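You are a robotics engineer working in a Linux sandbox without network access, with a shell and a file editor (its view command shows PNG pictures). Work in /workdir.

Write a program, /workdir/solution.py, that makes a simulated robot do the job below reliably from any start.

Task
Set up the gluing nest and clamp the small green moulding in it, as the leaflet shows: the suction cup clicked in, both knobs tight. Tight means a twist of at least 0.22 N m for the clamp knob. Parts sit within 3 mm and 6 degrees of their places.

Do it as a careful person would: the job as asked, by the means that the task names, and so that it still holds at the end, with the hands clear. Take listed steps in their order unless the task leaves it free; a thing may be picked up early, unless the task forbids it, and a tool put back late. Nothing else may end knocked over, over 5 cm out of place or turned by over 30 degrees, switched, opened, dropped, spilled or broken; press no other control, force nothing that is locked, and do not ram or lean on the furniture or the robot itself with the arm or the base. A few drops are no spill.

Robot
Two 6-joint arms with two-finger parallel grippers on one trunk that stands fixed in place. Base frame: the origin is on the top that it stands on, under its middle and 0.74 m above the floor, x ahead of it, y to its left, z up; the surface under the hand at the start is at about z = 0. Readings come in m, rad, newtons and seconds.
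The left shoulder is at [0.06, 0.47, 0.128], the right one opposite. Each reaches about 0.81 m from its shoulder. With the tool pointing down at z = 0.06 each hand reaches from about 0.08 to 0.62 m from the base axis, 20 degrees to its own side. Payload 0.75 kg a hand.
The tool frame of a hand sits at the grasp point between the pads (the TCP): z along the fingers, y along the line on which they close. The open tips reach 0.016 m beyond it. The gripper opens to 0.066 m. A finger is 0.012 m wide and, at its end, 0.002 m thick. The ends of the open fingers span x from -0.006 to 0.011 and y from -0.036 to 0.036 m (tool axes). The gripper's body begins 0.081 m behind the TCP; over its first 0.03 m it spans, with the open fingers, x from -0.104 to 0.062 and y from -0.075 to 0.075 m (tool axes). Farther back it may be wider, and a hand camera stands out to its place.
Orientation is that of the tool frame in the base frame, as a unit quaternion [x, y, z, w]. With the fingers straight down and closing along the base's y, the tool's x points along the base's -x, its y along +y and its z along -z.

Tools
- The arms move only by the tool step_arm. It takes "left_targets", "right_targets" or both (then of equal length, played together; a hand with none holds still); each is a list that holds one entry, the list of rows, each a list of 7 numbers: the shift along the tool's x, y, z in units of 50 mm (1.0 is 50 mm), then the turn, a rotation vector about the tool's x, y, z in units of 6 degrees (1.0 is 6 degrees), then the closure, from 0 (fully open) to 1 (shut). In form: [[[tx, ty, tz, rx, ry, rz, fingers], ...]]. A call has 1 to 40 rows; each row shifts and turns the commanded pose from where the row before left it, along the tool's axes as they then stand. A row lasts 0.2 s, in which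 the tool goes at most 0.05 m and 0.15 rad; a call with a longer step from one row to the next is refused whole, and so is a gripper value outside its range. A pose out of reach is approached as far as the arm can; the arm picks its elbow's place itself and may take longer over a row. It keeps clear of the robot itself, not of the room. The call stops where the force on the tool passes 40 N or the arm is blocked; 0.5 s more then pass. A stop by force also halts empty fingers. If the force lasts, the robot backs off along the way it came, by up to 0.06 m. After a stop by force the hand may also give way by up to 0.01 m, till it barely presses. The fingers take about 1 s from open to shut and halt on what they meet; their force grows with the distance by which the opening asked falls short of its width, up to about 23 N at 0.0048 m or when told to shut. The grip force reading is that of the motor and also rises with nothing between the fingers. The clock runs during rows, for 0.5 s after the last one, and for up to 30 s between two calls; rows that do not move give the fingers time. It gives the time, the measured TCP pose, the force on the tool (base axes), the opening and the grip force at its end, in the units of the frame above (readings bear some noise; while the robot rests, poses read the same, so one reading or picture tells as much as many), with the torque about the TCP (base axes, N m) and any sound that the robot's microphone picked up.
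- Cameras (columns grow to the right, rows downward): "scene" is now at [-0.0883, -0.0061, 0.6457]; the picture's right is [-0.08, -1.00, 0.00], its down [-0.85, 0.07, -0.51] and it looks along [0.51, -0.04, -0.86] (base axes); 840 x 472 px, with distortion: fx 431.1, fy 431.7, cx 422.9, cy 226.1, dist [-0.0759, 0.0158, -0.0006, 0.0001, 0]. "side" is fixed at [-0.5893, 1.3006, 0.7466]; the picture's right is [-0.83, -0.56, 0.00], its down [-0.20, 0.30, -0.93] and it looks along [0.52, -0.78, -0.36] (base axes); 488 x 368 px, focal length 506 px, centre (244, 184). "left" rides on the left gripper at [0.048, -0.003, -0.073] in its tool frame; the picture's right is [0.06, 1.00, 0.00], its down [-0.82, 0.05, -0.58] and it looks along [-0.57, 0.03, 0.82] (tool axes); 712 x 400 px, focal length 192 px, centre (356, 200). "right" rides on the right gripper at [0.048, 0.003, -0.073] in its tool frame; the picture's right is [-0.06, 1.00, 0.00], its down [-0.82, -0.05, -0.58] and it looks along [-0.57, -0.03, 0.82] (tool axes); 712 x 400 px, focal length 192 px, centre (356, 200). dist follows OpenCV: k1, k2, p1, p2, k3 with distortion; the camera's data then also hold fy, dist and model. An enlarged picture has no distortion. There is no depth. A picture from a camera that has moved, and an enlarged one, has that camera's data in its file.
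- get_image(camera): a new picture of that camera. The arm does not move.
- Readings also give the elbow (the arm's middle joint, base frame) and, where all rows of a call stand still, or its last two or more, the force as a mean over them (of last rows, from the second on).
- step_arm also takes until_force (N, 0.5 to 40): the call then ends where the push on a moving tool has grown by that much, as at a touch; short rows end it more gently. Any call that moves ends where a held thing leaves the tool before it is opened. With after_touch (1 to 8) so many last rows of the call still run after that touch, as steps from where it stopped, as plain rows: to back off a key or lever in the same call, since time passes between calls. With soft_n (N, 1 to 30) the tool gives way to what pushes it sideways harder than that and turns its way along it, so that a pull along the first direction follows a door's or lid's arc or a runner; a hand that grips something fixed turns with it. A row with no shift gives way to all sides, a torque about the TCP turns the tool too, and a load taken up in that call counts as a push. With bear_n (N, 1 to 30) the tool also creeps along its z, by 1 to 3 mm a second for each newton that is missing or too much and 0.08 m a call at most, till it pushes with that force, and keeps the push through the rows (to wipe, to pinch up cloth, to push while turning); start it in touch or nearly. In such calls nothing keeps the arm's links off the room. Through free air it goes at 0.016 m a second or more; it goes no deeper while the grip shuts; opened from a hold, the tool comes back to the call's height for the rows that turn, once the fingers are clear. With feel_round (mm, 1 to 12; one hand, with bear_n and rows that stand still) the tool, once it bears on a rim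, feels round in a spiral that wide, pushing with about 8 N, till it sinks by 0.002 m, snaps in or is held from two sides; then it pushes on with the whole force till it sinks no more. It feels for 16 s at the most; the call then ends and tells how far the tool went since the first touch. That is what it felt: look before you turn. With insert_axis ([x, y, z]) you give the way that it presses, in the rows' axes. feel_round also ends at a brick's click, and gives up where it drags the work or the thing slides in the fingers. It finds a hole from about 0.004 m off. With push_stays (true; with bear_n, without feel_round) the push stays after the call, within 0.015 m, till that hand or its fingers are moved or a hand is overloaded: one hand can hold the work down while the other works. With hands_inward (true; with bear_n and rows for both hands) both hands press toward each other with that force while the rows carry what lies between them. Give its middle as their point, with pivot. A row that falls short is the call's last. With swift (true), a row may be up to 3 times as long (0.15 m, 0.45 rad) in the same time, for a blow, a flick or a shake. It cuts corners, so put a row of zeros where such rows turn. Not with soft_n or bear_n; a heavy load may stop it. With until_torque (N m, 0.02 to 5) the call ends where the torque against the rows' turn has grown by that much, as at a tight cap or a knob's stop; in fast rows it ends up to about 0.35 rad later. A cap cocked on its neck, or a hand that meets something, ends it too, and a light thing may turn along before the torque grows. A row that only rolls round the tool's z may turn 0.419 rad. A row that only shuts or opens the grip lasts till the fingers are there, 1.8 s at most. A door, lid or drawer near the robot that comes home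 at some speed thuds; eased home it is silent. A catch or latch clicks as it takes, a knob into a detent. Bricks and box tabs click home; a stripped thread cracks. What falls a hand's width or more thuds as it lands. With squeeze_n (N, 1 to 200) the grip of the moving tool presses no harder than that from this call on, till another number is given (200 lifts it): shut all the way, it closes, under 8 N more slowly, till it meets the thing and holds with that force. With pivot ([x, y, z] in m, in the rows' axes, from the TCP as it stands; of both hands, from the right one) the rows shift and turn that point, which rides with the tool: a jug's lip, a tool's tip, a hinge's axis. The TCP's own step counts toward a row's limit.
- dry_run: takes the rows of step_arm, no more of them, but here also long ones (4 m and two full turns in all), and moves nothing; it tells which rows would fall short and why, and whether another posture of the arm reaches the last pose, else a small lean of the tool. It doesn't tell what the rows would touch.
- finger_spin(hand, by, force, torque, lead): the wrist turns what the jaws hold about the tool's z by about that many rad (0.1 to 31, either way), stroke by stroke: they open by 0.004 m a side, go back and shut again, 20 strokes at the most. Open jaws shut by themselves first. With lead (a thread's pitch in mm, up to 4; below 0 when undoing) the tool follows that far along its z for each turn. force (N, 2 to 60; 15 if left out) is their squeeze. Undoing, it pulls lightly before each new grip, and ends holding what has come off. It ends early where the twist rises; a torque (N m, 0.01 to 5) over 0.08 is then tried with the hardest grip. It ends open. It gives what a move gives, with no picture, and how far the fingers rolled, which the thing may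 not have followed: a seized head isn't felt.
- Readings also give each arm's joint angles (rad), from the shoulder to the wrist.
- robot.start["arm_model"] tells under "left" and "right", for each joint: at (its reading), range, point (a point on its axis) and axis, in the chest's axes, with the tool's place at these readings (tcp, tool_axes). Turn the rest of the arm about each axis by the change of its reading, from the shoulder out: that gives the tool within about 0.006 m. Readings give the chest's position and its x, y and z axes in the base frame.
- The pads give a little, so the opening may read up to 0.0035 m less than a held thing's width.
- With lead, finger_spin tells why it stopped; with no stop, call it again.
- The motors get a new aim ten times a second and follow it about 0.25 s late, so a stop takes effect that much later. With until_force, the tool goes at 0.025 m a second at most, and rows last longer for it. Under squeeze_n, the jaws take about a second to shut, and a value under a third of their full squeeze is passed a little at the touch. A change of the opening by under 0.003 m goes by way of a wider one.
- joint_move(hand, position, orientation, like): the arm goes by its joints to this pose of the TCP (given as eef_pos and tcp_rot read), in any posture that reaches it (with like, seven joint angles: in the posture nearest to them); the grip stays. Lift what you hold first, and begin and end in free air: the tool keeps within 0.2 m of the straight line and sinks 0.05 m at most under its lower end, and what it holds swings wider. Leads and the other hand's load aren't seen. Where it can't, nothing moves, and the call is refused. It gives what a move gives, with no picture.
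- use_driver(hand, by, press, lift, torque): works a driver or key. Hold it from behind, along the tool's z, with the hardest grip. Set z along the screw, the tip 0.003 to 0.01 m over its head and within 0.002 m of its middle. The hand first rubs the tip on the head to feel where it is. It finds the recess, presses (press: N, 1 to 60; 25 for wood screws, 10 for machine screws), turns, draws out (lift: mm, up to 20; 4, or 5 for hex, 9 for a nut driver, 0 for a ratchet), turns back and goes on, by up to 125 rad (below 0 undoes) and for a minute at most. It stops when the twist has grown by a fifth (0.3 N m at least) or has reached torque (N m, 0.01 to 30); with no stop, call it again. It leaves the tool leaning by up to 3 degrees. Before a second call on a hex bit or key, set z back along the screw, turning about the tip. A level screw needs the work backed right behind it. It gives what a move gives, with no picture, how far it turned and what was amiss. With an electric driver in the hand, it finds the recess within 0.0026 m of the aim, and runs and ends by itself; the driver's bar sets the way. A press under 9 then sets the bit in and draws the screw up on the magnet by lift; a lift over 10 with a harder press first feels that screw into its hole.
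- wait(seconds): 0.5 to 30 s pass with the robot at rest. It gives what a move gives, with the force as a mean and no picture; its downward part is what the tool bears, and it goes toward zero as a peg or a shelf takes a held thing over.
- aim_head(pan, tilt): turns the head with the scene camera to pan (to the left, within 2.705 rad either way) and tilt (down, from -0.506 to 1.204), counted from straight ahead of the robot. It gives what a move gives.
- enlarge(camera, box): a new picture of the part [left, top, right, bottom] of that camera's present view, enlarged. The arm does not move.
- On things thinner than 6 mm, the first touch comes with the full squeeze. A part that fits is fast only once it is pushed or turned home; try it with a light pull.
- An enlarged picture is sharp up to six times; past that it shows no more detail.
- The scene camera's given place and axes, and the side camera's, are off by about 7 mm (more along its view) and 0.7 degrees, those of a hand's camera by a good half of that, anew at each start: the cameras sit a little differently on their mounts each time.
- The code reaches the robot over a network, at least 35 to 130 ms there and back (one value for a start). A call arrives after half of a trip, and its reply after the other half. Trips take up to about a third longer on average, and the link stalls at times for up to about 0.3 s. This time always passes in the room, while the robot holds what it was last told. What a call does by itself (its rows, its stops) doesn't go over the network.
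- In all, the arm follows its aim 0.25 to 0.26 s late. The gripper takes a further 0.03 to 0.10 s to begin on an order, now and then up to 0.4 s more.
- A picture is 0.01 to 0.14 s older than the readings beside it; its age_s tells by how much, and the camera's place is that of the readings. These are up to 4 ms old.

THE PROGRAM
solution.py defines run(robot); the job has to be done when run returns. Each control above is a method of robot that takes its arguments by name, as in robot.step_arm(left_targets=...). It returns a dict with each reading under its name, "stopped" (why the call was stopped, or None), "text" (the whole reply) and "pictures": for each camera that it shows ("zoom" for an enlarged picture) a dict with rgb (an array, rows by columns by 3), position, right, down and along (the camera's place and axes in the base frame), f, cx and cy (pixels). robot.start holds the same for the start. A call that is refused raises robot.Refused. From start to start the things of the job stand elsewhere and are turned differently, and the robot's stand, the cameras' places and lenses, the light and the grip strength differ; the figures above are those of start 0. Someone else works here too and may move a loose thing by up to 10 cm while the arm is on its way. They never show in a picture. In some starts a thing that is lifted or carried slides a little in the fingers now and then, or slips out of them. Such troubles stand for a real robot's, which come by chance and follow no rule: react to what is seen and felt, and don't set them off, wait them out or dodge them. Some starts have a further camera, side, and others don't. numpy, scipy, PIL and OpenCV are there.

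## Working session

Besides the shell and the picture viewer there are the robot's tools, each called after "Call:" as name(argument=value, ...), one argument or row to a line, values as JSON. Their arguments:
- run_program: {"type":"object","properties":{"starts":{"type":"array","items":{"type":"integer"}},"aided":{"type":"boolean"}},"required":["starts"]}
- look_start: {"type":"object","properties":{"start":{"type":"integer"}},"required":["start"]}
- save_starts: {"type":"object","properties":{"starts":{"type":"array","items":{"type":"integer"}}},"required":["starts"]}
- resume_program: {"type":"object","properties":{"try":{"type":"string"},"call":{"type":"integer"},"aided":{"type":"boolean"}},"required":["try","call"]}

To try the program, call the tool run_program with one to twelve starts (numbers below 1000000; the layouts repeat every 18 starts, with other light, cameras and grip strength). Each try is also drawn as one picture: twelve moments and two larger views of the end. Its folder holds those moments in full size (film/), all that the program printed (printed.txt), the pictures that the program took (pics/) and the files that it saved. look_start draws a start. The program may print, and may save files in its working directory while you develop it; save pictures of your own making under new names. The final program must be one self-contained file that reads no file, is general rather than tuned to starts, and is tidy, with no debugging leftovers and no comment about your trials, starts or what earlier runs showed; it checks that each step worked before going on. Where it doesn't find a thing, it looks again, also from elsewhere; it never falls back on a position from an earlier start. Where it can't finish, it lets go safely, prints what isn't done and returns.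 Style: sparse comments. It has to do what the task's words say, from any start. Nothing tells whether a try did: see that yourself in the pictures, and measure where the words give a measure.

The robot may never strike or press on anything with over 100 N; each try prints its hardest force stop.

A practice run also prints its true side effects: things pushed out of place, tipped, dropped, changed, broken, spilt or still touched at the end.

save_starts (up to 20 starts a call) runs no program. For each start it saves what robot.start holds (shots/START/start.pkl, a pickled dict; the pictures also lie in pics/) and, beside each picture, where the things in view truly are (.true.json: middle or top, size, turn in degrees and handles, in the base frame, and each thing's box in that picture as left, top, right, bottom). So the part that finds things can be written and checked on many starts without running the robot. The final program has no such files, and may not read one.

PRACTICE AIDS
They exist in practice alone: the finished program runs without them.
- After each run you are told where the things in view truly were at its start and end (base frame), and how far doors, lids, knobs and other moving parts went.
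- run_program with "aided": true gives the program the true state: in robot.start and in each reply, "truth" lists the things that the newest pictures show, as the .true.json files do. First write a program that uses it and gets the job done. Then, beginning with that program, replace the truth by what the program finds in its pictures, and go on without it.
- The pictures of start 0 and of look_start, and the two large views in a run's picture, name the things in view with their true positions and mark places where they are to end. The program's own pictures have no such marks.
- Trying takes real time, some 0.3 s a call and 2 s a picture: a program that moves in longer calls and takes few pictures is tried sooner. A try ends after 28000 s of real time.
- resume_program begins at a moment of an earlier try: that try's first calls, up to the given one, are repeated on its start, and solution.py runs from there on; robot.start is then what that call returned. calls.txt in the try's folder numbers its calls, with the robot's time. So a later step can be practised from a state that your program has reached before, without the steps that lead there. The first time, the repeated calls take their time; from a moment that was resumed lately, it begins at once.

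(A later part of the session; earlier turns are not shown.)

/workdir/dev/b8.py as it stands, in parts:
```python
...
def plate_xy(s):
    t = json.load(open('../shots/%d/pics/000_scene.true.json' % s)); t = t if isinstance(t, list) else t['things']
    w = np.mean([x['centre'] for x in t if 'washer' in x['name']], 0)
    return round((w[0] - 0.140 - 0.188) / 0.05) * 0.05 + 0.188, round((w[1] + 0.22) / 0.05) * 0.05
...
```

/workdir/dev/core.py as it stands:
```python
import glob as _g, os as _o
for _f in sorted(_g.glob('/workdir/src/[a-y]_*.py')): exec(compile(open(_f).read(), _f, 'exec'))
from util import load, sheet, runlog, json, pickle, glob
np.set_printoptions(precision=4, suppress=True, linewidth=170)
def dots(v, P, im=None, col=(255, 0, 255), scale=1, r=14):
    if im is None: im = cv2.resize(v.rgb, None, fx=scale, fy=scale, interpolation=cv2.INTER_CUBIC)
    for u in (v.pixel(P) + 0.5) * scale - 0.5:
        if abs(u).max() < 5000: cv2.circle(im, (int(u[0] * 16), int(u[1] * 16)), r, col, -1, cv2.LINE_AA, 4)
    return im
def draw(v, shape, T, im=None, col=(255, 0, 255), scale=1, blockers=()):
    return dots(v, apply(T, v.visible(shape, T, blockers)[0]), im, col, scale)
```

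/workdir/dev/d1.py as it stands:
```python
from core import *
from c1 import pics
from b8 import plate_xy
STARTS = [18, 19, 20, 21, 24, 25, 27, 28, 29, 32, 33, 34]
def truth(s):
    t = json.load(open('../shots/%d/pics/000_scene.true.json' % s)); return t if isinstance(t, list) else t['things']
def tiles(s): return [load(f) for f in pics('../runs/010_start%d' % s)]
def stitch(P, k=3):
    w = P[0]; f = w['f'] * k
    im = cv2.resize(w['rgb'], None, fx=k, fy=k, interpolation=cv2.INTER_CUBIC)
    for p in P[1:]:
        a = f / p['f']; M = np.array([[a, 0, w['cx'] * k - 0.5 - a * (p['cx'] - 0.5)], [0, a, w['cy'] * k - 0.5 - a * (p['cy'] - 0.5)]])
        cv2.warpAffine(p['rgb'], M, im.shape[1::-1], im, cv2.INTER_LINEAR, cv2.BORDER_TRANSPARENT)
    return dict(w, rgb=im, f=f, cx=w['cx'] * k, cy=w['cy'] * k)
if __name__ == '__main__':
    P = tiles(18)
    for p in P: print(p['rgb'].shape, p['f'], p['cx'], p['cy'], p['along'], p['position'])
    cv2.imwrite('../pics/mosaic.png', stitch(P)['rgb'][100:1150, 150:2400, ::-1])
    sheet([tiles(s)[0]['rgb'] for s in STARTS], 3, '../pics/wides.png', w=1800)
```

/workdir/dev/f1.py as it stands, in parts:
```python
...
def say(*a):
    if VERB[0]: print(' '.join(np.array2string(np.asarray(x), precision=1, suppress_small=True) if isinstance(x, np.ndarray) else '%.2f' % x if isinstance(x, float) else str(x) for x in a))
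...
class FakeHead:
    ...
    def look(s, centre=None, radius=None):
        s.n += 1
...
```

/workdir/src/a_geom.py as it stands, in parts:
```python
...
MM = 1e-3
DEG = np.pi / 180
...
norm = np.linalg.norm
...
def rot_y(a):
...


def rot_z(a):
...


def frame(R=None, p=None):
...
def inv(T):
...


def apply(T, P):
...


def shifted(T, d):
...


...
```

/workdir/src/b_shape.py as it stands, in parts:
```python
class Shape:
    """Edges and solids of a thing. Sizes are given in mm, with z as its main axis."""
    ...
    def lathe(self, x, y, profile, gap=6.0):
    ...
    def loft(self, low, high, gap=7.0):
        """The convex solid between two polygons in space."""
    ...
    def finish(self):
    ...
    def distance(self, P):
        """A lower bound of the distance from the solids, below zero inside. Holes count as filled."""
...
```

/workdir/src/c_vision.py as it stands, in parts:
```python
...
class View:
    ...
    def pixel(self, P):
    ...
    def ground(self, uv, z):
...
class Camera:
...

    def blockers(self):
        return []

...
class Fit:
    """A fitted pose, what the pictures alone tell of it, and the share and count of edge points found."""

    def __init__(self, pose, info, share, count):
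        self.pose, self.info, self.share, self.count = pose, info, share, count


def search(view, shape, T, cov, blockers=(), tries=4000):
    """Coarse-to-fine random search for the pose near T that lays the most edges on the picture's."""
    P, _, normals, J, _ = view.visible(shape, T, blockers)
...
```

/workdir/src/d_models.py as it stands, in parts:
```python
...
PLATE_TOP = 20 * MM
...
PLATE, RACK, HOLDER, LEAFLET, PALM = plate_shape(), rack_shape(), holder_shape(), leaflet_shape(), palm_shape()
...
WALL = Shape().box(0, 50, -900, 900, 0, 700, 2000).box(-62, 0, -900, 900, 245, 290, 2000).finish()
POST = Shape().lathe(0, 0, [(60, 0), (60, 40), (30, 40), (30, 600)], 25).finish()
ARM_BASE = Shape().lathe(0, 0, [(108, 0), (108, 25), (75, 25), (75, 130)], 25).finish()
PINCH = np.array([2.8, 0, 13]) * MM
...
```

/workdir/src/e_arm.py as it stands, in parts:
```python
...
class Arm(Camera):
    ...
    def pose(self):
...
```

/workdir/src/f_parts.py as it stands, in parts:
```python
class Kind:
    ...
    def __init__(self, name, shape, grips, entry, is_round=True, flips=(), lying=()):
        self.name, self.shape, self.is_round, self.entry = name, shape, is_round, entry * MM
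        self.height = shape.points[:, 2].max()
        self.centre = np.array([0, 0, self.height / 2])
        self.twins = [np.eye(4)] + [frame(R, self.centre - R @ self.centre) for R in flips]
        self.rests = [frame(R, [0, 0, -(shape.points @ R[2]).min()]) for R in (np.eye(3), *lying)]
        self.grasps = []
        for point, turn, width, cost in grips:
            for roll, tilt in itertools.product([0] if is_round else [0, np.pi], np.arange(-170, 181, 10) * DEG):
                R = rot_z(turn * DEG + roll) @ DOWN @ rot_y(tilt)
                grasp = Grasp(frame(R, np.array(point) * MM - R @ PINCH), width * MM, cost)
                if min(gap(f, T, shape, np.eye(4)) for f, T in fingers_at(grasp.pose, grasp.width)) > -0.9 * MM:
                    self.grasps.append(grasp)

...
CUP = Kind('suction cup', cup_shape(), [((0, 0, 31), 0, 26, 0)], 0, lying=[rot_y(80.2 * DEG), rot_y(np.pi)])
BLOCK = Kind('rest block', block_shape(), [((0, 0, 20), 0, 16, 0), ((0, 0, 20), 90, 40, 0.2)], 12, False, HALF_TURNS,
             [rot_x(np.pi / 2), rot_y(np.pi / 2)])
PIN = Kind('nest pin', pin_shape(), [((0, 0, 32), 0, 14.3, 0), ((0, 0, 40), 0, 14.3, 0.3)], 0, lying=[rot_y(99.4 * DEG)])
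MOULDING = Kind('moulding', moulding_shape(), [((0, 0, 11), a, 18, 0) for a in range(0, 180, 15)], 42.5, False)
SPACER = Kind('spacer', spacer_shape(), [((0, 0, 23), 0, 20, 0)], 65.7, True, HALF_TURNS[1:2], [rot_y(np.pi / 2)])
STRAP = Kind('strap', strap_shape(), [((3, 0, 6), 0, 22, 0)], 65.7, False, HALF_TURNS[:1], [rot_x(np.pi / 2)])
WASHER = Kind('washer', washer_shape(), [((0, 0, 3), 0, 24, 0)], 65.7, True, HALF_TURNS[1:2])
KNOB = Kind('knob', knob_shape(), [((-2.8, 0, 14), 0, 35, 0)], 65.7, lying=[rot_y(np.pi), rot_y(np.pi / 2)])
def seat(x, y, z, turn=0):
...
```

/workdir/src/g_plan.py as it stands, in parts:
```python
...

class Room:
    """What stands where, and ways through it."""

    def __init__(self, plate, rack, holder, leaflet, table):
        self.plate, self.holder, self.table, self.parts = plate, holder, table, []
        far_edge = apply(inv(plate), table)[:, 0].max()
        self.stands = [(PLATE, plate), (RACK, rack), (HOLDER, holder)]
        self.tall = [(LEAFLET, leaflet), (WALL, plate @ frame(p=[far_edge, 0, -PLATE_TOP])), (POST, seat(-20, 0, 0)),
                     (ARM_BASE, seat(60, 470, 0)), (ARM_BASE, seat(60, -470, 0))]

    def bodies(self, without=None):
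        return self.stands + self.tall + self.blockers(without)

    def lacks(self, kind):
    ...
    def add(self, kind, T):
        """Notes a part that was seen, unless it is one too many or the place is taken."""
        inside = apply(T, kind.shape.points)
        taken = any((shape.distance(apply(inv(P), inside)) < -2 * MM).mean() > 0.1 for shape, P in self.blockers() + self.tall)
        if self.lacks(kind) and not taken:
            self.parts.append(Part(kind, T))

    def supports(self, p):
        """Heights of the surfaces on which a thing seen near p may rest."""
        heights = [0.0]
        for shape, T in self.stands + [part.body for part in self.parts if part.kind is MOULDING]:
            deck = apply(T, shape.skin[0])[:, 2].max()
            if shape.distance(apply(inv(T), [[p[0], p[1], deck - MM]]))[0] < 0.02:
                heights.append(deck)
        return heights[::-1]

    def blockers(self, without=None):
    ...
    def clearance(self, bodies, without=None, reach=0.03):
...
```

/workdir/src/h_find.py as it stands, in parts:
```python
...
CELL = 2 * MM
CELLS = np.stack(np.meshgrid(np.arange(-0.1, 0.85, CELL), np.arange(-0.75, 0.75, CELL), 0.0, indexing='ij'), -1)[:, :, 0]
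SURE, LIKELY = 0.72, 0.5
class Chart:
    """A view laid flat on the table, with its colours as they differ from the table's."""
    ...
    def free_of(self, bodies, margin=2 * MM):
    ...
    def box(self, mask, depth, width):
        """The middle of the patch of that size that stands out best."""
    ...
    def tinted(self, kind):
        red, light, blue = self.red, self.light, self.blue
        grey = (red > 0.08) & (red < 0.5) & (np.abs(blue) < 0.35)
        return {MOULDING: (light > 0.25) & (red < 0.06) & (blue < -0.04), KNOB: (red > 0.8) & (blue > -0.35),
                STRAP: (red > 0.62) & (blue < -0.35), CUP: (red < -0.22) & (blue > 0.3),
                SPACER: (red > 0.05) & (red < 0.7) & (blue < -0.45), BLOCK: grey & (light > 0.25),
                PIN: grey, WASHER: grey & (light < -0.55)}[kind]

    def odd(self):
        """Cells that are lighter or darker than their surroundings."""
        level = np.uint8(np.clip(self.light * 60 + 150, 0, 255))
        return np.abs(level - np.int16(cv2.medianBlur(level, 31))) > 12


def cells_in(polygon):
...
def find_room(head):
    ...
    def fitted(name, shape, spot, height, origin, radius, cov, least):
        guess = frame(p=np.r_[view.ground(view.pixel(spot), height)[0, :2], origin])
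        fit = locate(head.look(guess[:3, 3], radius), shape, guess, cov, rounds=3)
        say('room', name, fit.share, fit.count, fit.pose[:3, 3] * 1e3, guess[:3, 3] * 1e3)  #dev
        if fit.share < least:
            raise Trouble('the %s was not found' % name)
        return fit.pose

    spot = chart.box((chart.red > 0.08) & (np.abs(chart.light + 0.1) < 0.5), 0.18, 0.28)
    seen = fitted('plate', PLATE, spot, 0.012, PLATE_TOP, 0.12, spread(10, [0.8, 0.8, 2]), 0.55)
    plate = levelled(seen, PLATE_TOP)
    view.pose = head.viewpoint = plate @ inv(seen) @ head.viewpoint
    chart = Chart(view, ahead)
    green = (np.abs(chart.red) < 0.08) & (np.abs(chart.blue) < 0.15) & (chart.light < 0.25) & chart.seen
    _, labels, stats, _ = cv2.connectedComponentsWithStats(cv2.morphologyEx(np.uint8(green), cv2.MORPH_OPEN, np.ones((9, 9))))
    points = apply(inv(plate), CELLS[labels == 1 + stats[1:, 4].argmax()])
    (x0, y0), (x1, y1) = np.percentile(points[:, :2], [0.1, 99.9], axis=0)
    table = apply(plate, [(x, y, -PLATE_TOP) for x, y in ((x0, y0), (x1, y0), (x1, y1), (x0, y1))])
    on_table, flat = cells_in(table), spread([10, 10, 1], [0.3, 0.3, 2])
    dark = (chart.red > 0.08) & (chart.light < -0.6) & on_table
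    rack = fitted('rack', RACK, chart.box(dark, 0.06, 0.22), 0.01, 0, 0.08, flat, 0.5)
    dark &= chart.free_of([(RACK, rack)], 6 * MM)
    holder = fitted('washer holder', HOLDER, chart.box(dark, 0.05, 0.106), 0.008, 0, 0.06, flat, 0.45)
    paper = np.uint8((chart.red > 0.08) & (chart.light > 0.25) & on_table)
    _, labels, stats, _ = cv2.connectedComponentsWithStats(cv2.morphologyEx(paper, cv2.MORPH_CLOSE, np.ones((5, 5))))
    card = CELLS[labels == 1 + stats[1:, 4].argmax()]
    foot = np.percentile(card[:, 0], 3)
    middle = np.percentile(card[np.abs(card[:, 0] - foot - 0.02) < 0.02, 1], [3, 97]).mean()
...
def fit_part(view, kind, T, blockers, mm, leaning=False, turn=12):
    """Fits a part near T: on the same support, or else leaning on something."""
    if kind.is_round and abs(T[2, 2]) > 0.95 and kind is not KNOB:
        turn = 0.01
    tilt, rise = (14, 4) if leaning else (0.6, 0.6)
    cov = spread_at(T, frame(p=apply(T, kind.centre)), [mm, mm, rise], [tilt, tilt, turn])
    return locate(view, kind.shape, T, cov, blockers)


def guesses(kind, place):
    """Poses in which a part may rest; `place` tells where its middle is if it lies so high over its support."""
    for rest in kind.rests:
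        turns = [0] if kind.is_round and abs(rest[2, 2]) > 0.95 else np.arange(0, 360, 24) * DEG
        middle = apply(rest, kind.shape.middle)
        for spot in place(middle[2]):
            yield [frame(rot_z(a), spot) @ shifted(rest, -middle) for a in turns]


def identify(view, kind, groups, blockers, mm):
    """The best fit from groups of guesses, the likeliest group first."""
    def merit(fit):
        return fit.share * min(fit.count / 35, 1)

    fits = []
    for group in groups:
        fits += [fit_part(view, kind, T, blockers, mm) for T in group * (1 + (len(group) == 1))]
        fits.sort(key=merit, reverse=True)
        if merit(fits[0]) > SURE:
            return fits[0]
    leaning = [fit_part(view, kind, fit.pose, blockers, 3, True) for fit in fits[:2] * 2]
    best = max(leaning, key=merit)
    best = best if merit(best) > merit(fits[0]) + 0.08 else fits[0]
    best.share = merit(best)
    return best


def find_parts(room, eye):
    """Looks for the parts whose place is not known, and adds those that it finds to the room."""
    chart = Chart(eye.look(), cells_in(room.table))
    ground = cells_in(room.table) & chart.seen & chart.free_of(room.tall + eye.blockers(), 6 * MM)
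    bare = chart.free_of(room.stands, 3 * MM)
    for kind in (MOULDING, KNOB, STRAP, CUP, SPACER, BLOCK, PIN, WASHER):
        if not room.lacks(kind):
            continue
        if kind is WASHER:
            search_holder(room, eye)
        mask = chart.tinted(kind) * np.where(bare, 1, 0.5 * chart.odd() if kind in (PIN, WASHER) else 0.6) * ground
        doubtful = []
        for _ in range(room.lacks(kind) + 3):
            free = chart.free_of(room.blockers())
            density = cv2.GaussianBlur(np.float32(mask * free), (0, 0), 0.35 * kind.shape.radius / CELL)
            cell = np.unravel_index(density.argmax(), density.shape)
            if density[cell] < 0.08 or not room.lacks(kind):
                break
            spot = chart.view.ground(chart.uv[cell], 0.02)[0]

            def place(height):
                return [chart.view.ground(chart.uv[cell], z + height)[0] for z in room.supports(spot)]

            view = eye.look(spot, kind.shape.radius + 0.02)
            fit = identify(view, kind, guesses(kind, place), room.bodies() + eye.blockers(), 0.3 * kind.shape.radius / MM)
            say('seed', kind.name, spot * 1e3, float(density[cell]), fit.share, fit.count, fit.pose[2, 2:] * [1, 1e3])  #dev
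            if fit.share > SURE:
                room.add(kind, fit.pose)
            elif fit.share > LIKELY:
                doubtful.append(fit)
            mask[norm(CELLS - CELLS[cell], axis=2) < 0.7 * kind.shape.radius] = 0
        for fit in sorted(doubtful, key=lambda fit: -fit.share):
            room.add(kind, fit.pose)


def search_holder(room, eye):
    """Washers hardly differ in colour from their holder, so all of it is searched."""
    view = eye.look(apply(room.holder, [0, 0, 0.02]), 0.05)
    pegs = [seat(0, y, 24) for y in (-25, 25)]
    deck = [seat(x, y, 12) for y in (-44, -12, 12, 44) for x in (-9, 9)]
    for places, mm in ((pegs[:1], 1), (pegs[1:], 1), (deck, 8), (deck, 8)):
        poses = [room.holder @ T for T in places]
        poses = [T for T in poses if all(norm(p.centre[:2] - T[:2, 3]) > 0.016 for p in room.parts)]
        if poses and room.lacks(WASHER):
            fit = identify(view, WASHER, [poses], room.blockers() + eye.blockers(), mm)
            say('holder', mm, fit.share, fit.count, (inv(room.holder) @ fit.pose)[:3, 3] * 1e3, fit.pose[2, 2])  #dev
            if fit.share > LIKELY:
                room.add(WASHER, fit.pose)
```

View /workdir/pics/a.png

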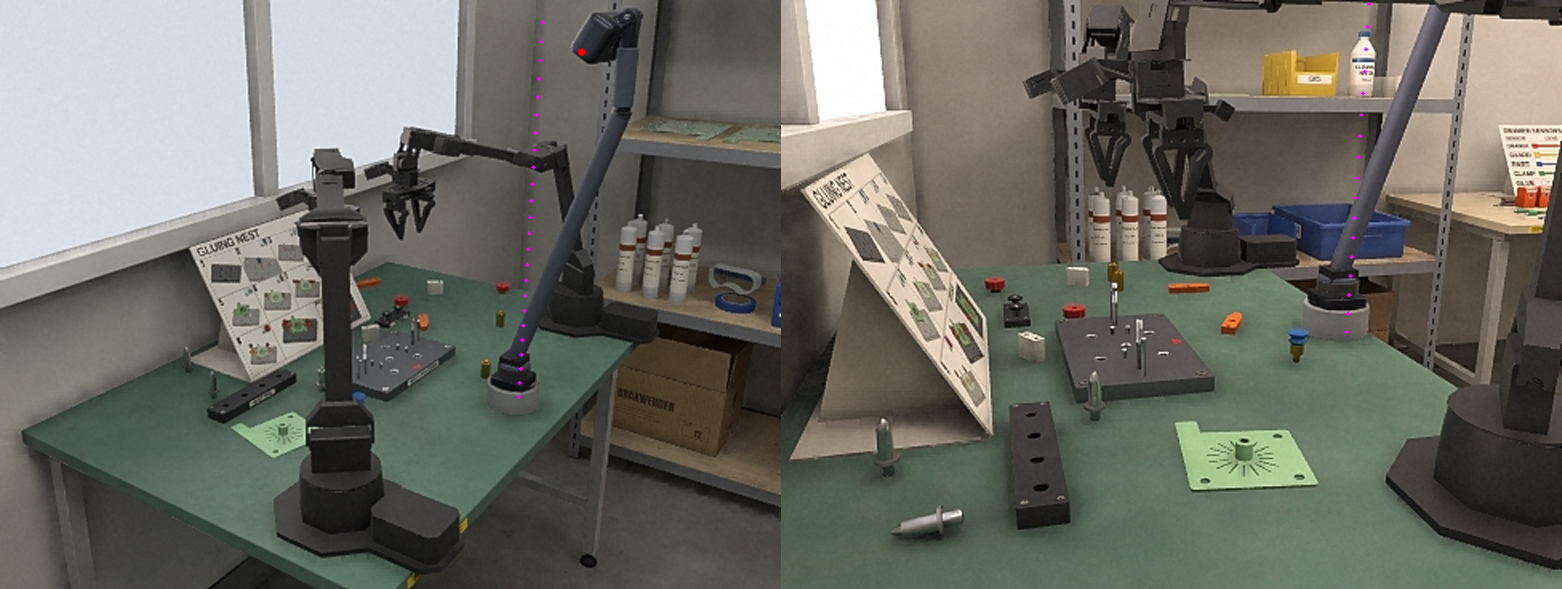

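```bash
cd /workdir && python3 - <<'E'
s=open('src/d_models.py').read()
s=s.replace("""POST = Shape().lathe(0, 0, [(60, 0), (60, 40), (30, 40), (30, 600)], 25).finish()
ARM_BASE = Shape().lathe(0, 0, [(108, 0), (108, 25), (75, 25), (75, 130)], 25).finish()""",
"""POST = Shape().lathe(0, 0, [(52, 0), (52, 42), (38, 42), (38, 92)], 20).loft(
    *([(x - back, y, z) for x, y in ((-20, -20), (20, -20), (20, 20), (-20, 20))] for back, z in ((0, 90), (140, 530))), 40).finish()
ARM_BASE = Shape().lathe(0, 0, [(108, 0), (108, 25), (75, 25), (75, 130)], 25).box(-200, 0, -60, 60, 0, 70, 40).finish()""")
open('src/d_models.py','w').write(s)
s=open('src/h_find.py').read()
s=s.replace("np.arange(-0.1, 0.85, CELL)","np.arange(-0.04, 0.85, CELL)")
s=s.replace('''    def odd(self):''','''    def matches(self, kind, T):
        """Whether a part at T would have its colour in the picture."""
        inner = kind.shape.middle + 0.7 * (kind.shape.points - kind.shape.middle)
        i, j = ((self.view.ground(self.view.pixel(apply(T, inner)), 0) - CELLS[0, 0])[:, :2] / CELL).astype(int).T
        return self.tinted(kind)[i.clip(0, CELLS.shape[0] - 1), j.clip(0, CELLS.shape[1] - 1)].mean() > (0.4 if kind is BLOCK else 0.15)

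    def odd(self):''')
s=s.replace("""            if fit.share > SURE:
                room.add(kind, fit.pose)
            elif fit.share > LIKELY:""","""            share = fit.share * chart.matches(kind, fit.pose)
            if share > SURE:
                room.add(kind, fit.pose)
            elif share > LIKELY:""")
s=s.replace("min(fit.count / 35, 1)","min(fit.count / 45, 1)")
open('src/h_find.py','w').write(s)
E
cd dev; python3 f1.py 18 28 | grep -v "^room"; python3 f1.py 19 20 21 24 25 & python3 f1.py 27 29 32 33 34; wait
```

```text
seed moulding [260.5 345.   20. ] 0.79 0.84 328 [1.  0.3]
seed knob [ 268.3 -530.7   20. ] 0.97 0.79 139 [1.  0.2]
seed knob [ 438.8 -300.2   20. ] 0.97 0.78 135 [1.  0.2]
seed strap [ 586.  -375.7   20. ] 0.75 0.90 149 [1.  0.1]
seed strap [ 318.7 -222.7   20. ] 0.49 0.84 145 [1.  0.1]
seed suction cup [206.3 228.8  20. ] 0.74 0.97 66 [ 1.  -0.1]
seed spacer [ 173.3 -325.3   20. ] 0.73 0.82 94 [ 1.  -0.3]
seed spacer [ 76.5 -61.9  20. ] 0.58 0.65 74 [ 1.  -0.3]
seed rest block [ 425.2 -437.7   20. ] 0.88 0.83 139 [ 1. -0.]
seed rest block [394.2 -89.   20. ] 0.70 0.82 138 [1. 0.]
seed rest block [301.2 110.6  20. ] 0.16 0.69 87 [ 0.  27.7]
seed rest block [301.2 -87.   20. ] 0.16 0.69 86 [-0.  27.9]
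seed rest block [196.6 133.8  20. ] 0.16 0.46 64 [ 0.  39.8]
seed nest pin [384.5 -85.1  20. ] 0.96 0.41 72 [-0.2 14.8]
seed nest pin [318.7 180.3  20. ] 0.71 0.81 124 [ 1.  -0.1]
seed nest pin [471.7 319.8  20. ] 0.51 0.70 114 [ 1. -0.]
seed nest pin [ 400.  -174.2   20. ] 0.39 0.48 55 [-0.2 26.7]
seed nest pin [  -8.8 -358.3   20. ] 0.39 0.21 41 [-0.2 14.8]
seed nest pin [502.7 335.3  20. ] 0.38 0.70 113 [ 1.  -0.2]
holder 1 0.73 97 [ -0.3 -24.9  23.9] 1.00
holder 1 0.73 97 [-0.3 25.2 23.9] 1.00
18 secs 29 pics 26 rack [140. 270.] holder [ 140. -220.] leaf [190.  14.] wall [403.   0.] ['MISSED nest pin [0.626, 0.258, 0.028]', 'MISSED rest block [0.406, -0.097, 0.016]', 'FALSE nest pin [0.4778 0.3213 0.0286]']
seed moulding [214.3 286.8  20. ] 0.78 0.84 327 [1.  0.5]
seed knob [ 101.8 -318.    20. ] 0.96 0.78 132 [1.  0.4]
seed knob [ 103.8 -221.    20. ] 0.95 0.77 131 [1.  0.4]
seed strap [353.8 -31.1  20. ] 0.63 0.81 143 [1.  0.1]
seed strap [ 291.8 -277.2   20. ] 0.52 0.83 150 [1.  0.1]
seed suction cup [ 350.  -102.8   20. ] 0.77 0.98 64 [ 1.  -0.2]
seed spacer [ 388.7 -469.1   20. ] 0.78 0.83 95 [ 1.  -0.4]
seed spacer [ 224.  -209.4   20. ] 0.72 0.84 96 [ 1.  -0.3]
seed rest block [ 212.3 -354.8   20. ] 0.67 0.77 121 [1.  0.3]
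seed rest block [ 363.5 -383.9   20. ] 0.63 0.79 133 [ 1.  -0.1]
seed nest pin [359.6  60.   20. ] 0.70 0.86 128 [ 1. -0.]
seed nest pin [49.5  5.8 20. ] 0.63 0.36 47 [-0.2 14.8]
seed nest pin [448.8 220.9  20. ] 0.55 0.74 116 [ 1.  -0.1]
seed nest pin [460.4 364.4  20. ] 0.48 0.67 109 [1. 0.]
seed nest pin [37.9 36.8 20. ] 0.45 0.35 22 [-0.1 10.6]
seed nest pin [ 43.7 -27.2  20. ] 0.44 0.35 47 [-0.2 14.8]
holder 1 0.70 93 [ -0.3 -24.9  23.8] 1.00
holder 1 0.40 52 [-3.9 24.9 22.9] 1.00
holder 8 0.64 36 [  9.1 -30.1  11.6] 1.00
28 secs 13 pics 23 rack [140. 270.] holder [ 140. -220.] leaf [193. -38.] wall [403.   0.] ['MISSED washer [0.384, -0.179, 0.02]', 'FALSE washer [ 0.3904 -0.2486  0.0138]']
19 secs 32 pics 27 rack [140. 270.] holder [ 141. -220.] leaf [194.   4.] wall [404.   0.] ['MISSED nest pin [0.462, -0.047, 0.028]', 'MISSED rest block [0.66, -0.345, 0.016]']
27 secs 27 pics 26 rack [140. 270.] holder [ 141. -220.] leaf [186.  -3.] wall [404.   0.] ['MISSED rest block [0.464, 0.021, 0.016]']
29 secs 21 pics 26 rack [140. 270.] holder [ 140. -220.] leaf [195. -10.] wall [403.   0.] []
32 secs 15 pics 23 rack [140. 270.] holder [ 141. -220.] leaf [186.   7.] wall [404.   0.] []Traceback (most recent call last):
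  File "/workdir/dev/f1.py", line 34, in <module>
    t0 = time.time(); head = FakeHead(s); room = find_room(head); find_parts(room, head)
                                                 ~~~~~~~~~^^^^^^
  File "/workdir/src/h_find.py", line 93, in find_room
    rack = fitted('rack', RACK, chart.box(dark, 0.06, 0.22), 0.01, 0, 0.08, flat, 0.5)
  File "/workdir/src/h_find.py", line 78, in fitted
    raise Trouble('the %s was not found' % name)
core.Trouble: the rack was not found
Traceback (most recent call last):
  File "/workdir/dev/f1.py", line 34, in <module>
    t0 = time.time(); head = FakeHead(s); room = find_room(head); find_parts(room, head)
                                                 ~~~~~~~~~^^^^^^
  File "/workdir/src/h_find.py", line 93, in find_room
    rack = fitted('rack', RACK, chart.box(dark, 0.06, 0.22), 0.01, 0, 0.08, flat, 0.5)
  File "/workdir/src/h_find.py", line 78, in fitted
    raise Trouble('the %s was not found' % name)
core.Trouble: the rack was not found
```

```bash
cd /workdir && python3 - <<'E'
s=open('src/d_models.py').read()
s=s.replace("(140, 530)","(160, 530)")
open('src/d_models.py','w').write(s)
s=open('src/g_plan.py').read()
s=s.replace("(POST, seat(-20, 0, 0))","(POST, np.eye(4))")
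s=s.replace("""        inside = apply(T, kind.shape.points)
        taken = any((shape.distance(apply(inv(P), inside)) < -2 * MM).mean() > 0.1 for shape, P in self.blockers() + self.tall)
""","""        inner = apply(T, kind.inner)
        taken = any((shape.distance(apply(inv(P), inner)) < 0).mean() > 0.25 for shape, P in self.bodies())
""")
open('src/g_plan.py','w').write(s)
s=open('src/f_parts.py').read()
s=s.replace("""        self.twins =""","""        self.inner = shape.middle + 0.7 * (shape.points - shape.middle)
        self.twins =""")
open('src/f_parts.py','w').write(s)
s=open('src/h_find.py').read()
s=s.replace("""        inner = kind.shape.middle + 0.7 * (kind.shape.points - kind.shape.middle)
""","").replace("apply(T, inner)","apply(T, kind.inner)").replace("(0.4 if kind is BLOCK else 0.15)","0.2")
s=s.replace("BLOCK: grey & (light > 0.25)","BLOCK: grey & (light > 0.15)")
s=s.replace("chart.free_of(room.tall + eye.blockers(), 6 * MM)","chart.free_of(room.furniture + eye.blockers(), 4 * MM)\n    ground &= chart.free_of(room.trunk, 0.025)")
s=s.replace("range(room.lacks(kind) + 3)","range(room.lacks(kind) + 5)")
s=s.replace("tilt, rise = (14, 4) if leaning","tilt, rise = (18, 4) if leaning")
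a=s.index("    deck = [seat"); b=s.index("            say('holder'")
s=s[:a]+'''    deck = [seat(x, y, 12) for y in (-44, -10, 10, 44) for x in (-8, 8)]
    leaning = [P @ frame(rot_z(a)) @ frame(rot_y(0.55), [0.017, 0, -0.006]) for P in pegs for a in np.arange(8) * np.pi / 4]
    for groups, mm in (([pegs[:1]], 1), ([pegs[1:]], 1), ([deck, leaning], 6), ([deck, leaning], 6)):
        if room.lacks(WASHER):
            fit = identify(view, WASHER, [[room.holder @ T for T in group] for group in groups], room.blockers() + eye.blockers(), mm)
'''+s[b:]
s=s.replace("""            if fit.share > LIKELY:
                room.add(WASHER""","""            if fit.share > LIKELY and all(norm(part.centre - fit.pose[:3, 3]) > 0.02 for part in room.parts):
                room.add(WASHER""")
open('src/h_find.py','w').write(s)
s=open('src/g_plan.py').read()
s=s.replace("""        self.tall = [(LEAFLET, leaflet), (WALL, plate @ frame(p=[far_edge, 0, -PLATE_TOP])), (POST, np.eye(4)),
                     (ARM_BASE, seat(60, 470, 0)), (ARM_BASE, seat(60, -470, 0))]
""","""        self.furniture = [(LEAFLET, leaflet), (WALL, plate @ frame(p=[far_edge, 0, -PLATE_TOP]))]
        self.trunk = [(POST, np.eye(4)), (ARM_BASE, seat(60, 470, 0)), (ARM_BASE, seat(60, -470, 0))]
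""").replace("self.stands + self.tall +","self.stands + self.furniture + self.trunk +")
open('src/g_plan.py','w').write(s)
E
cd dev; sed -i 's/room.tall/room.furniture/g' f1.py; python3 f1.py 20 2>&1 | head -3;  python3 f1.py 33 2>&1| head -3; python3 - <<'E'
from f1 import *
for s in STARTS:
    head = FakeHead(s); px, py = plate_xy(s); v = head.look()
    c = Chart(v, cells_in([(0.05, -0.35), (0.5, -0.35), (0.5, 0.35), (0.05, 0.35)]))
    out = []
    for x, y, w in ((0.14, 0.27, 0.08), (0.14, -0.22, 0.03), (0, 0, 0.1), (0.25, 0, 0.1)):
        m = (abs(CELLS[..., 0] - px - x) < 0.012) & (abs(CELLS[..., 1] - py - y) < w)
        out.append(np.round([np.median(a[m]) for a in (c.red, c.blue, c.light)], 2))
    print(s, *out)
E
```

```text
room plate 0.88 784 [181.9   5.3  24.2] [186.8   5.9  20. ]
room rack 0.09 23 [ 72.7 462.5   0.1] [ 65.5 480.3   0. ]
Traceback (most recent call last):
room plate 0.88 778 [228.9 -48.1  25.2] [235.8 -49.1  20. ]
room rack 0.13 35 [ 126.6 -489.2    0.4] [ 112.7 -472.5    0. ]
Traceback (most recent call last):
18 [ 0.2   0.13 -0.62] [ 0.2   0.11 -0.79] [ 0.18  0.16 -0.06] [ 0.24 -0.   -0.01]
19 [ 0.17  0.07 -0.82] [ 0.19  0.07 -0.32] [ 0.18  0.16 -0.07] [0.24 0.06 0.13]
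20 [ 0.2   0.12 -0.48] [ 0.19  0.13 -0.74] [0.18 0.15 0.09] [0.22 0.06 0.1 ]
21 [ 0.19  0.11 -0.57] [ 0.2   0.1  -0.57] [ 0.19  0.15 -0.02] [ 0.24  0.08 -0.21]
24 [ 0.21  0.14 -0.58] [ 0.21  0.14 -0.79] [ 0.19  0.16 -0.03] [ 0.23  0.06 -0.21]
25 [ 0.15  0.03 -0.62] [ 0.2   0.07 -0.45] [ 0.18  0.16 -0.03] [0.23 0.05 0.09]
27 [ 0.2   0.13 -0.66] [ 0.22  0.13 -0.9 ] [ 0.19  0.15 -0.07] [ 0.24  0.07 -0.19]
28 [ 0.21  0.14 -0.62] [ 0.21  0.14 -0.75] [ 0.19  0.17 -0.03] [ 0.24  0.06 -0.07]
29 [ 0.21  0.13 -0.63] [ 0.21  0.13 -0.76] [ 0.18  0.16 -0.01] [ 0.25  0.06 -0.23]
32 [ 0.2   0.13 -0.65] [ 0.2   0.13 -0.91] [ 0.18  0.16 -0.08] [ 0.24  0.07 -0.27]
33 [ 0.21  0.14 -0.56] [ 0.21  0.14 -0.8 ] [0.18 0.16 0.01] [ 0.24  0.06 -0.06]
34 [ 0.21  0.14 -0.59] [ 0.21  0.13 -0.81] [ 0.19  0.15 -0.04] [ 0.23  0.06 -0.1 ]
```

```bash
cd /workdir && python3 - <<'E'
s=open('src/h_find.py').read()
s=s.replace("(chart.light < -0.6) & on_table","(chart.light < -0.3) & on_table & chart.free_of(TRUNK, 0.025)").replace("(np.abs(chart.light + 0.1) < 0.5)","(np.abs(chart.light) < 0.35)").replace("room.trunk","TRUNK")
open('src/h_find.py','w').write(s)
s=open('src/g_plan.py').read()
s=s.replace("""        self.trunk = [(POST, np.eye(4)), (ARM_BASE, seat(60, 470, 0)), (ARM_BASE, seat(60, -470, 0))]
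""","").replace("self.trunk","TRUNK").replace("\n\nclass Room:","\nTRUNK = [(POST, np.eye(4)), (ARM_BASE, seat(60, 470, 0)), (ARM_BASE, seat(60, -470, 0))]\n\n\nclass Room:").replace("finish()\n\nTRUNK","finish()\nTRUNK")
open('src/g_plan.py','w').write(s)
E
cd dev; python3 f1.py 18 19 20 21 24 25 & python3 f1.py 27 28 29 32 33 34; wait
```

```text
27 secs 17 pics 25 rack [140. 270.] holder [ 141. -220.] leaf [186.  -3.] wall [404.   0.] ['MISSED nest pin [0.571, 0.415, 0.01]', 'FALSE nest pin [0.3959 0.2171 0.0482]']
28 secs 20 pics 25 rack [140. 270.] holder [ 140. -220.] leaf [193. -38.] wall [403.   0.] []
29 secs 25 pics 28 rack [140. 270.] holder [ 140. -220.] leaf [195. -10.] wall [403.   0.] []
32 secs 16 pics 25 rack [140. 270.] holder [ 141. -220.] leaf [186.   7.] wall [404.   0.] ['MISSED nest pin [0.383, 0.333, 0.01]', 'FALSE nest pin [0.3806 0.2544 0.0481]']
33 secs 34 pics 31 rack [140. 270.] holder [ 140. -220.] leaf [196. -39.] wall [401.   0.] ['spacer off 9 mm tilt 15/0']
34 secs 10 pics 20 rack [140. 270.] holder [ 140. -220.] leaf [198.  52.] wall [403.   0.] []
18 secs 22 pics 25 rack [140. 270.] holder [ 140. -220.] leaf [190.  14.] wall [403.   0.] ['MISSED nest pin [0.626, 0.258, 0.028]']
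19 secs 19 pics 25 rack [140. 270.] holder [ 141. -220.] leaf [194.   4.] wall [404.   0.] []
20 secs 46 pics 32 rack [140. 270.] holder [ 140. -220.] leaf [188. -29.] wall [405.  -0.] ['MISSED nest pin [0.485, 0.244, 0.028]', 'strap off 7 mm tilt 23/0', 'FALSE nest pin [0.2488 0.1755 0.0479]']
21 secs 44 pics 35 rack [140. 270.] holder [ 140. -220.] leaf [192.  -3.] wall [403.   0.] []
24 secs 12 pics 27 rack [140. 270.] holder [ 140. -220.] leaf [195.   9.] wall [403.   0.] ['MISSED nest pin [0.409, 0.336, 0.028]', 'MISSED washer [0.37, -0.271, 0.015]', 'FALSE nest pin [0.3956 0.3221 0.0482]']
25 secs 23 pics 30 rack [140. 270.] holder [ 141. -220.] leaf [187. 113.] wall [403.   0.] ['MISSED nest pin [0.4, 0.481, 0.01]']
```

```bash
cd /workdir && python3 - <<'E'
s=open('src/g_plan.py').read()
a=s.index("    def supports(self, p):"); b=s.index("    def blockers(self")
s=s[:a]+'''    def decks(self):
        """The things that a part may rest on, with the heights of their tops."""
        flat = self.stands + [part.body for part in self.parts if part.kind is MOULDING]
        return [(shape, T, apply(T, shape.skin[0])[:, 2].max()) for shape, T in flat]

    def spots(self, view, uv, height):
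        """Where the middle of a part may be that is seen at a pixel and lies so high over its support."""
        def depth(shape, T, z, p):
            return -shape.distance(apply(inv(T), [[p[0], p[1], z - MM]]))[0]

        low = view.ground(uv, height)[0]
        spots = [low] * all(depth(shape, T, z, low) < 0 or shape is not PLATE for shape, T, z in self.decks())
        for shape, T, z in self.decks():
            p = view.ground(uv, z + height)[0]
            spots += [p] * int(depth(shape, T, z, p) > -4 * MM)
        return spots or [low]

'''+s[b:]
open('src/g_plan.py','w').write(s)
s=open('src/h_find.py').read()
a=s.index("def guesses("); b=s.index("def search_holder")
s=s[:a]+'''def guesses(room, kind, view, uv):
    """Groups of poses in which a part may rest that is seen at a pixel."""
    for rest in kind.rests:
        turns = [0] if kind.is_round and abs(rest[2, 2]) > 0.95 else np.arange(0, 360, 24) * DEG
        middle = apply(rest, kind.shape.middle)
        for spot in room.spots(view, uv, middle[2]):
            yield [frame(rot_z(a), spot) @ shifted(rest, -middle) for a in turns]


def identify(room, view, kind, groups, blockers, mm):
    """The best fit from groups of guesses, the likeliest group first."""
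    fits = []
    for group in groups:
        fits += [fit_part(view, kind, T, blockers, mm) for T in group]
        fits.sort(key=Fit.merit, reverse=True)
        fits += [fit_part(view, kind, fit.pose, blockers, mm * k) for fit in fits[:2] for k in (1, 0.4)]
        fits.sort(key=Fit.merit, reverse=True)
        if fits[0].merit() > SURE:
            return fits[0]
    leaning = max((fit_part(view, kind, fit.pose, blockers, 3, True) for fit in fits[:2] * 2), key=Fit.merit)
    propped = room.clearance([(kind.shape, leaning.pose)], room.part_at(leaning.pose)) < 3 * MM
    return leaning if propped and leaning.merit() > fits[0].merit() + 0.08 else fits[0]


def find_parts(room, eye):
    """Looks for the parts whose place is not known, and adds those that it finds to the room."""
    chart = Chart(eye.look(), cells_in(room.table))
    ground = cells_in(room.table) & chart.seen & chart.free_of(room.furniture + eye.blockers(), 4 * MM) & chart.free_of(TRUNK, 0.025)
    bare = chart.free_of(room.stands, 3 * MM)
    for kind in (MOULDING, KNOB, STRAP, CUP, SPACER, BLOCK, PIN, WASHER):
        if kind is WASHER and room.lacks(kind):
            search_holder(room, eye)
        if not room.lacks(kind):
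            continue
        mask = chart.tinted(kind) * np.where(bare, 1, 0.4 * chart.odd() if kind in (PIN, WASHER) else 0.6) * ground
        doubtful = []
        for _ in range(room.lacks(kind) + 5):
            free = chart.free_of(room.blockers() + [(kind.shape, fit.pose) for fit in doubtful], 3 * MM)
            density = cv2.GaussianBlur(np.float32(mask * free), (0, 0), 0.35 * kind.shape.radius / CELL)
            cell = np.unravel_index(density.argmax(), density.shape)
            if density[cell] < (0.25 if len(doubtful) >= room.lacks(kind) else 0.08) or not room.lacks(kind):
                break
            view = eye.look(chart.view.ground(chart.uv[cell], 0.02)[0], kind.shape.radius + 0.02)
            fit = identify(room, view, kind, guesses(room, kind, chart.view, chart.uv[cell]),
                           room.bodies() + eye.blockers(), 0.3 * kind.shape.radius / MM)
            say('seed', kind.name, CELLS[cell][:2] * 1e3, float(density[cell]), fit.share, fit.count, fit.pose[2, 2:] * [1, 1e3])  #dev
            merit = fit.merit() * chart.matches(kind, fit.pose)
            if merit > SURE:
                room.add(kind, fit.pose)
            elif merit > LIKELY:
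                doubtful.append(fit)
            mask[norm(CELLS - CELLS[cell], axis=2) < 0.7 * kind.shape.radius] = 0
        for fit in sorted(doubtful, key=Fit.merit, reverse=True):
            room.add(kind, fit.pose)


'''+s[b:]
s=s.replace("fit = identify(view, WASHER,","fit = identify(room, view, WASHER,").replace("if fit.share > LIKELY and all(","if fit.merit() > LIKELY and all(")
s=s.replace("room.part_at(leaning.pose))","part)").replace("blockers, mm):\n    \"\"\"The best fit","blockers, mm, part=None):\n    \"\"\"The best fit")
open('src/h_find.py','w').write(s)
s=open('src/c_vision.py').read()
s=s.replace("""pose, info, share, count

""","""pose, info, share, count

    def merit(self):
        return self.share * min(self.count / 45, 1)

""")
open('src/c_vision.py','w').write(s)
E
cd dev; python3 f1.py 18 19 20 21 24 25 & python3 f1.py 27 28 29 32 33 34; wait; python3 f1.py 24 | grep holder
```

```text
27 secs 15 pics 22 rack [140. 270.] holder [ 141. -220.] leaf [186.  -3.] wall [404.   0.] []
28 secs 17 pics 22 rack [140. 270.] holder [ 140. -220.] leaf [193. -38.] wall [403.   0.] []
29 secs 18 pics 22 rack [140. 270.] holder [ 140. -220.] leaf [195. -10.] wall [403.   0.] []
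32 secs 16 pics 22 rack [140. 270.] holder [ 141. -220.] leaf [186.   7.] wall [404.   0.] []
33 secs 18 pics 22 rack [140. 270.] holder [ 140. -220.] leaf [196. -39.] wall [401.   0.] []
34 secs 15 pics 21 rack [140. 270.] holder [ 140. -220.] leaf [198.  52.] wall [403.   0.] []
18 secs 15 pics 21 rack [140. 270.] holder [ 140. -220.] leaf [190.  14.] wall [403.   0.] ['MISSED nest pin [0.626, 0.258, 0.028]']
19 secs 15 pics 22 rack [140. 270.] holder [ 141. -220.] leaf [194.   4.] wall [404.  -0.] []
20 secs 37 pics 27 rack [140. 270.] holder [ 140. -220.] leaf [188. -29.] wall [405.   0.] []
21 secs 18 pics 22 rack [140. 270.] holder [ 140. -220.] leaf [193.  -3.] wall [403.   0.] []
24 secs 13 pics 27 rack [140. 270.] holder [ 140. -220.] leaf [195.   9.] wall [403.   0.] ['MISSED washer [0.37, -0.271, 0.015]']
25 secs 14 pics 22 rack [140. 270.] holder [ 141. -220.] leaf [187. 113.] wall [403.  -0.] ['MISSED nest pin [0.4, 0.481, 0.01]']
room washer holder 0.71 109 [ 375.9 -272.7   -0.4] [ 372.2 -272.6    0. ]
holder 1 0.35 40 [ -2.9 -29.4  25.5] 0.76
holder 1 0.40 53 [-4.3 25.3 22.8] 1.00
holder 6 0.84 110 [ 7.7 43.3 12.1] 1.00
holder 6 0.84 110 [ 7.7 43.3 12.1] 1.00
24 secs 14 pics 27 rack [140. 270.] holder [ 140. -220.] leaf [195.   9.] wall [403.   0.] ['MISSED washer [0.37, -0.271, 0.015]']
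```

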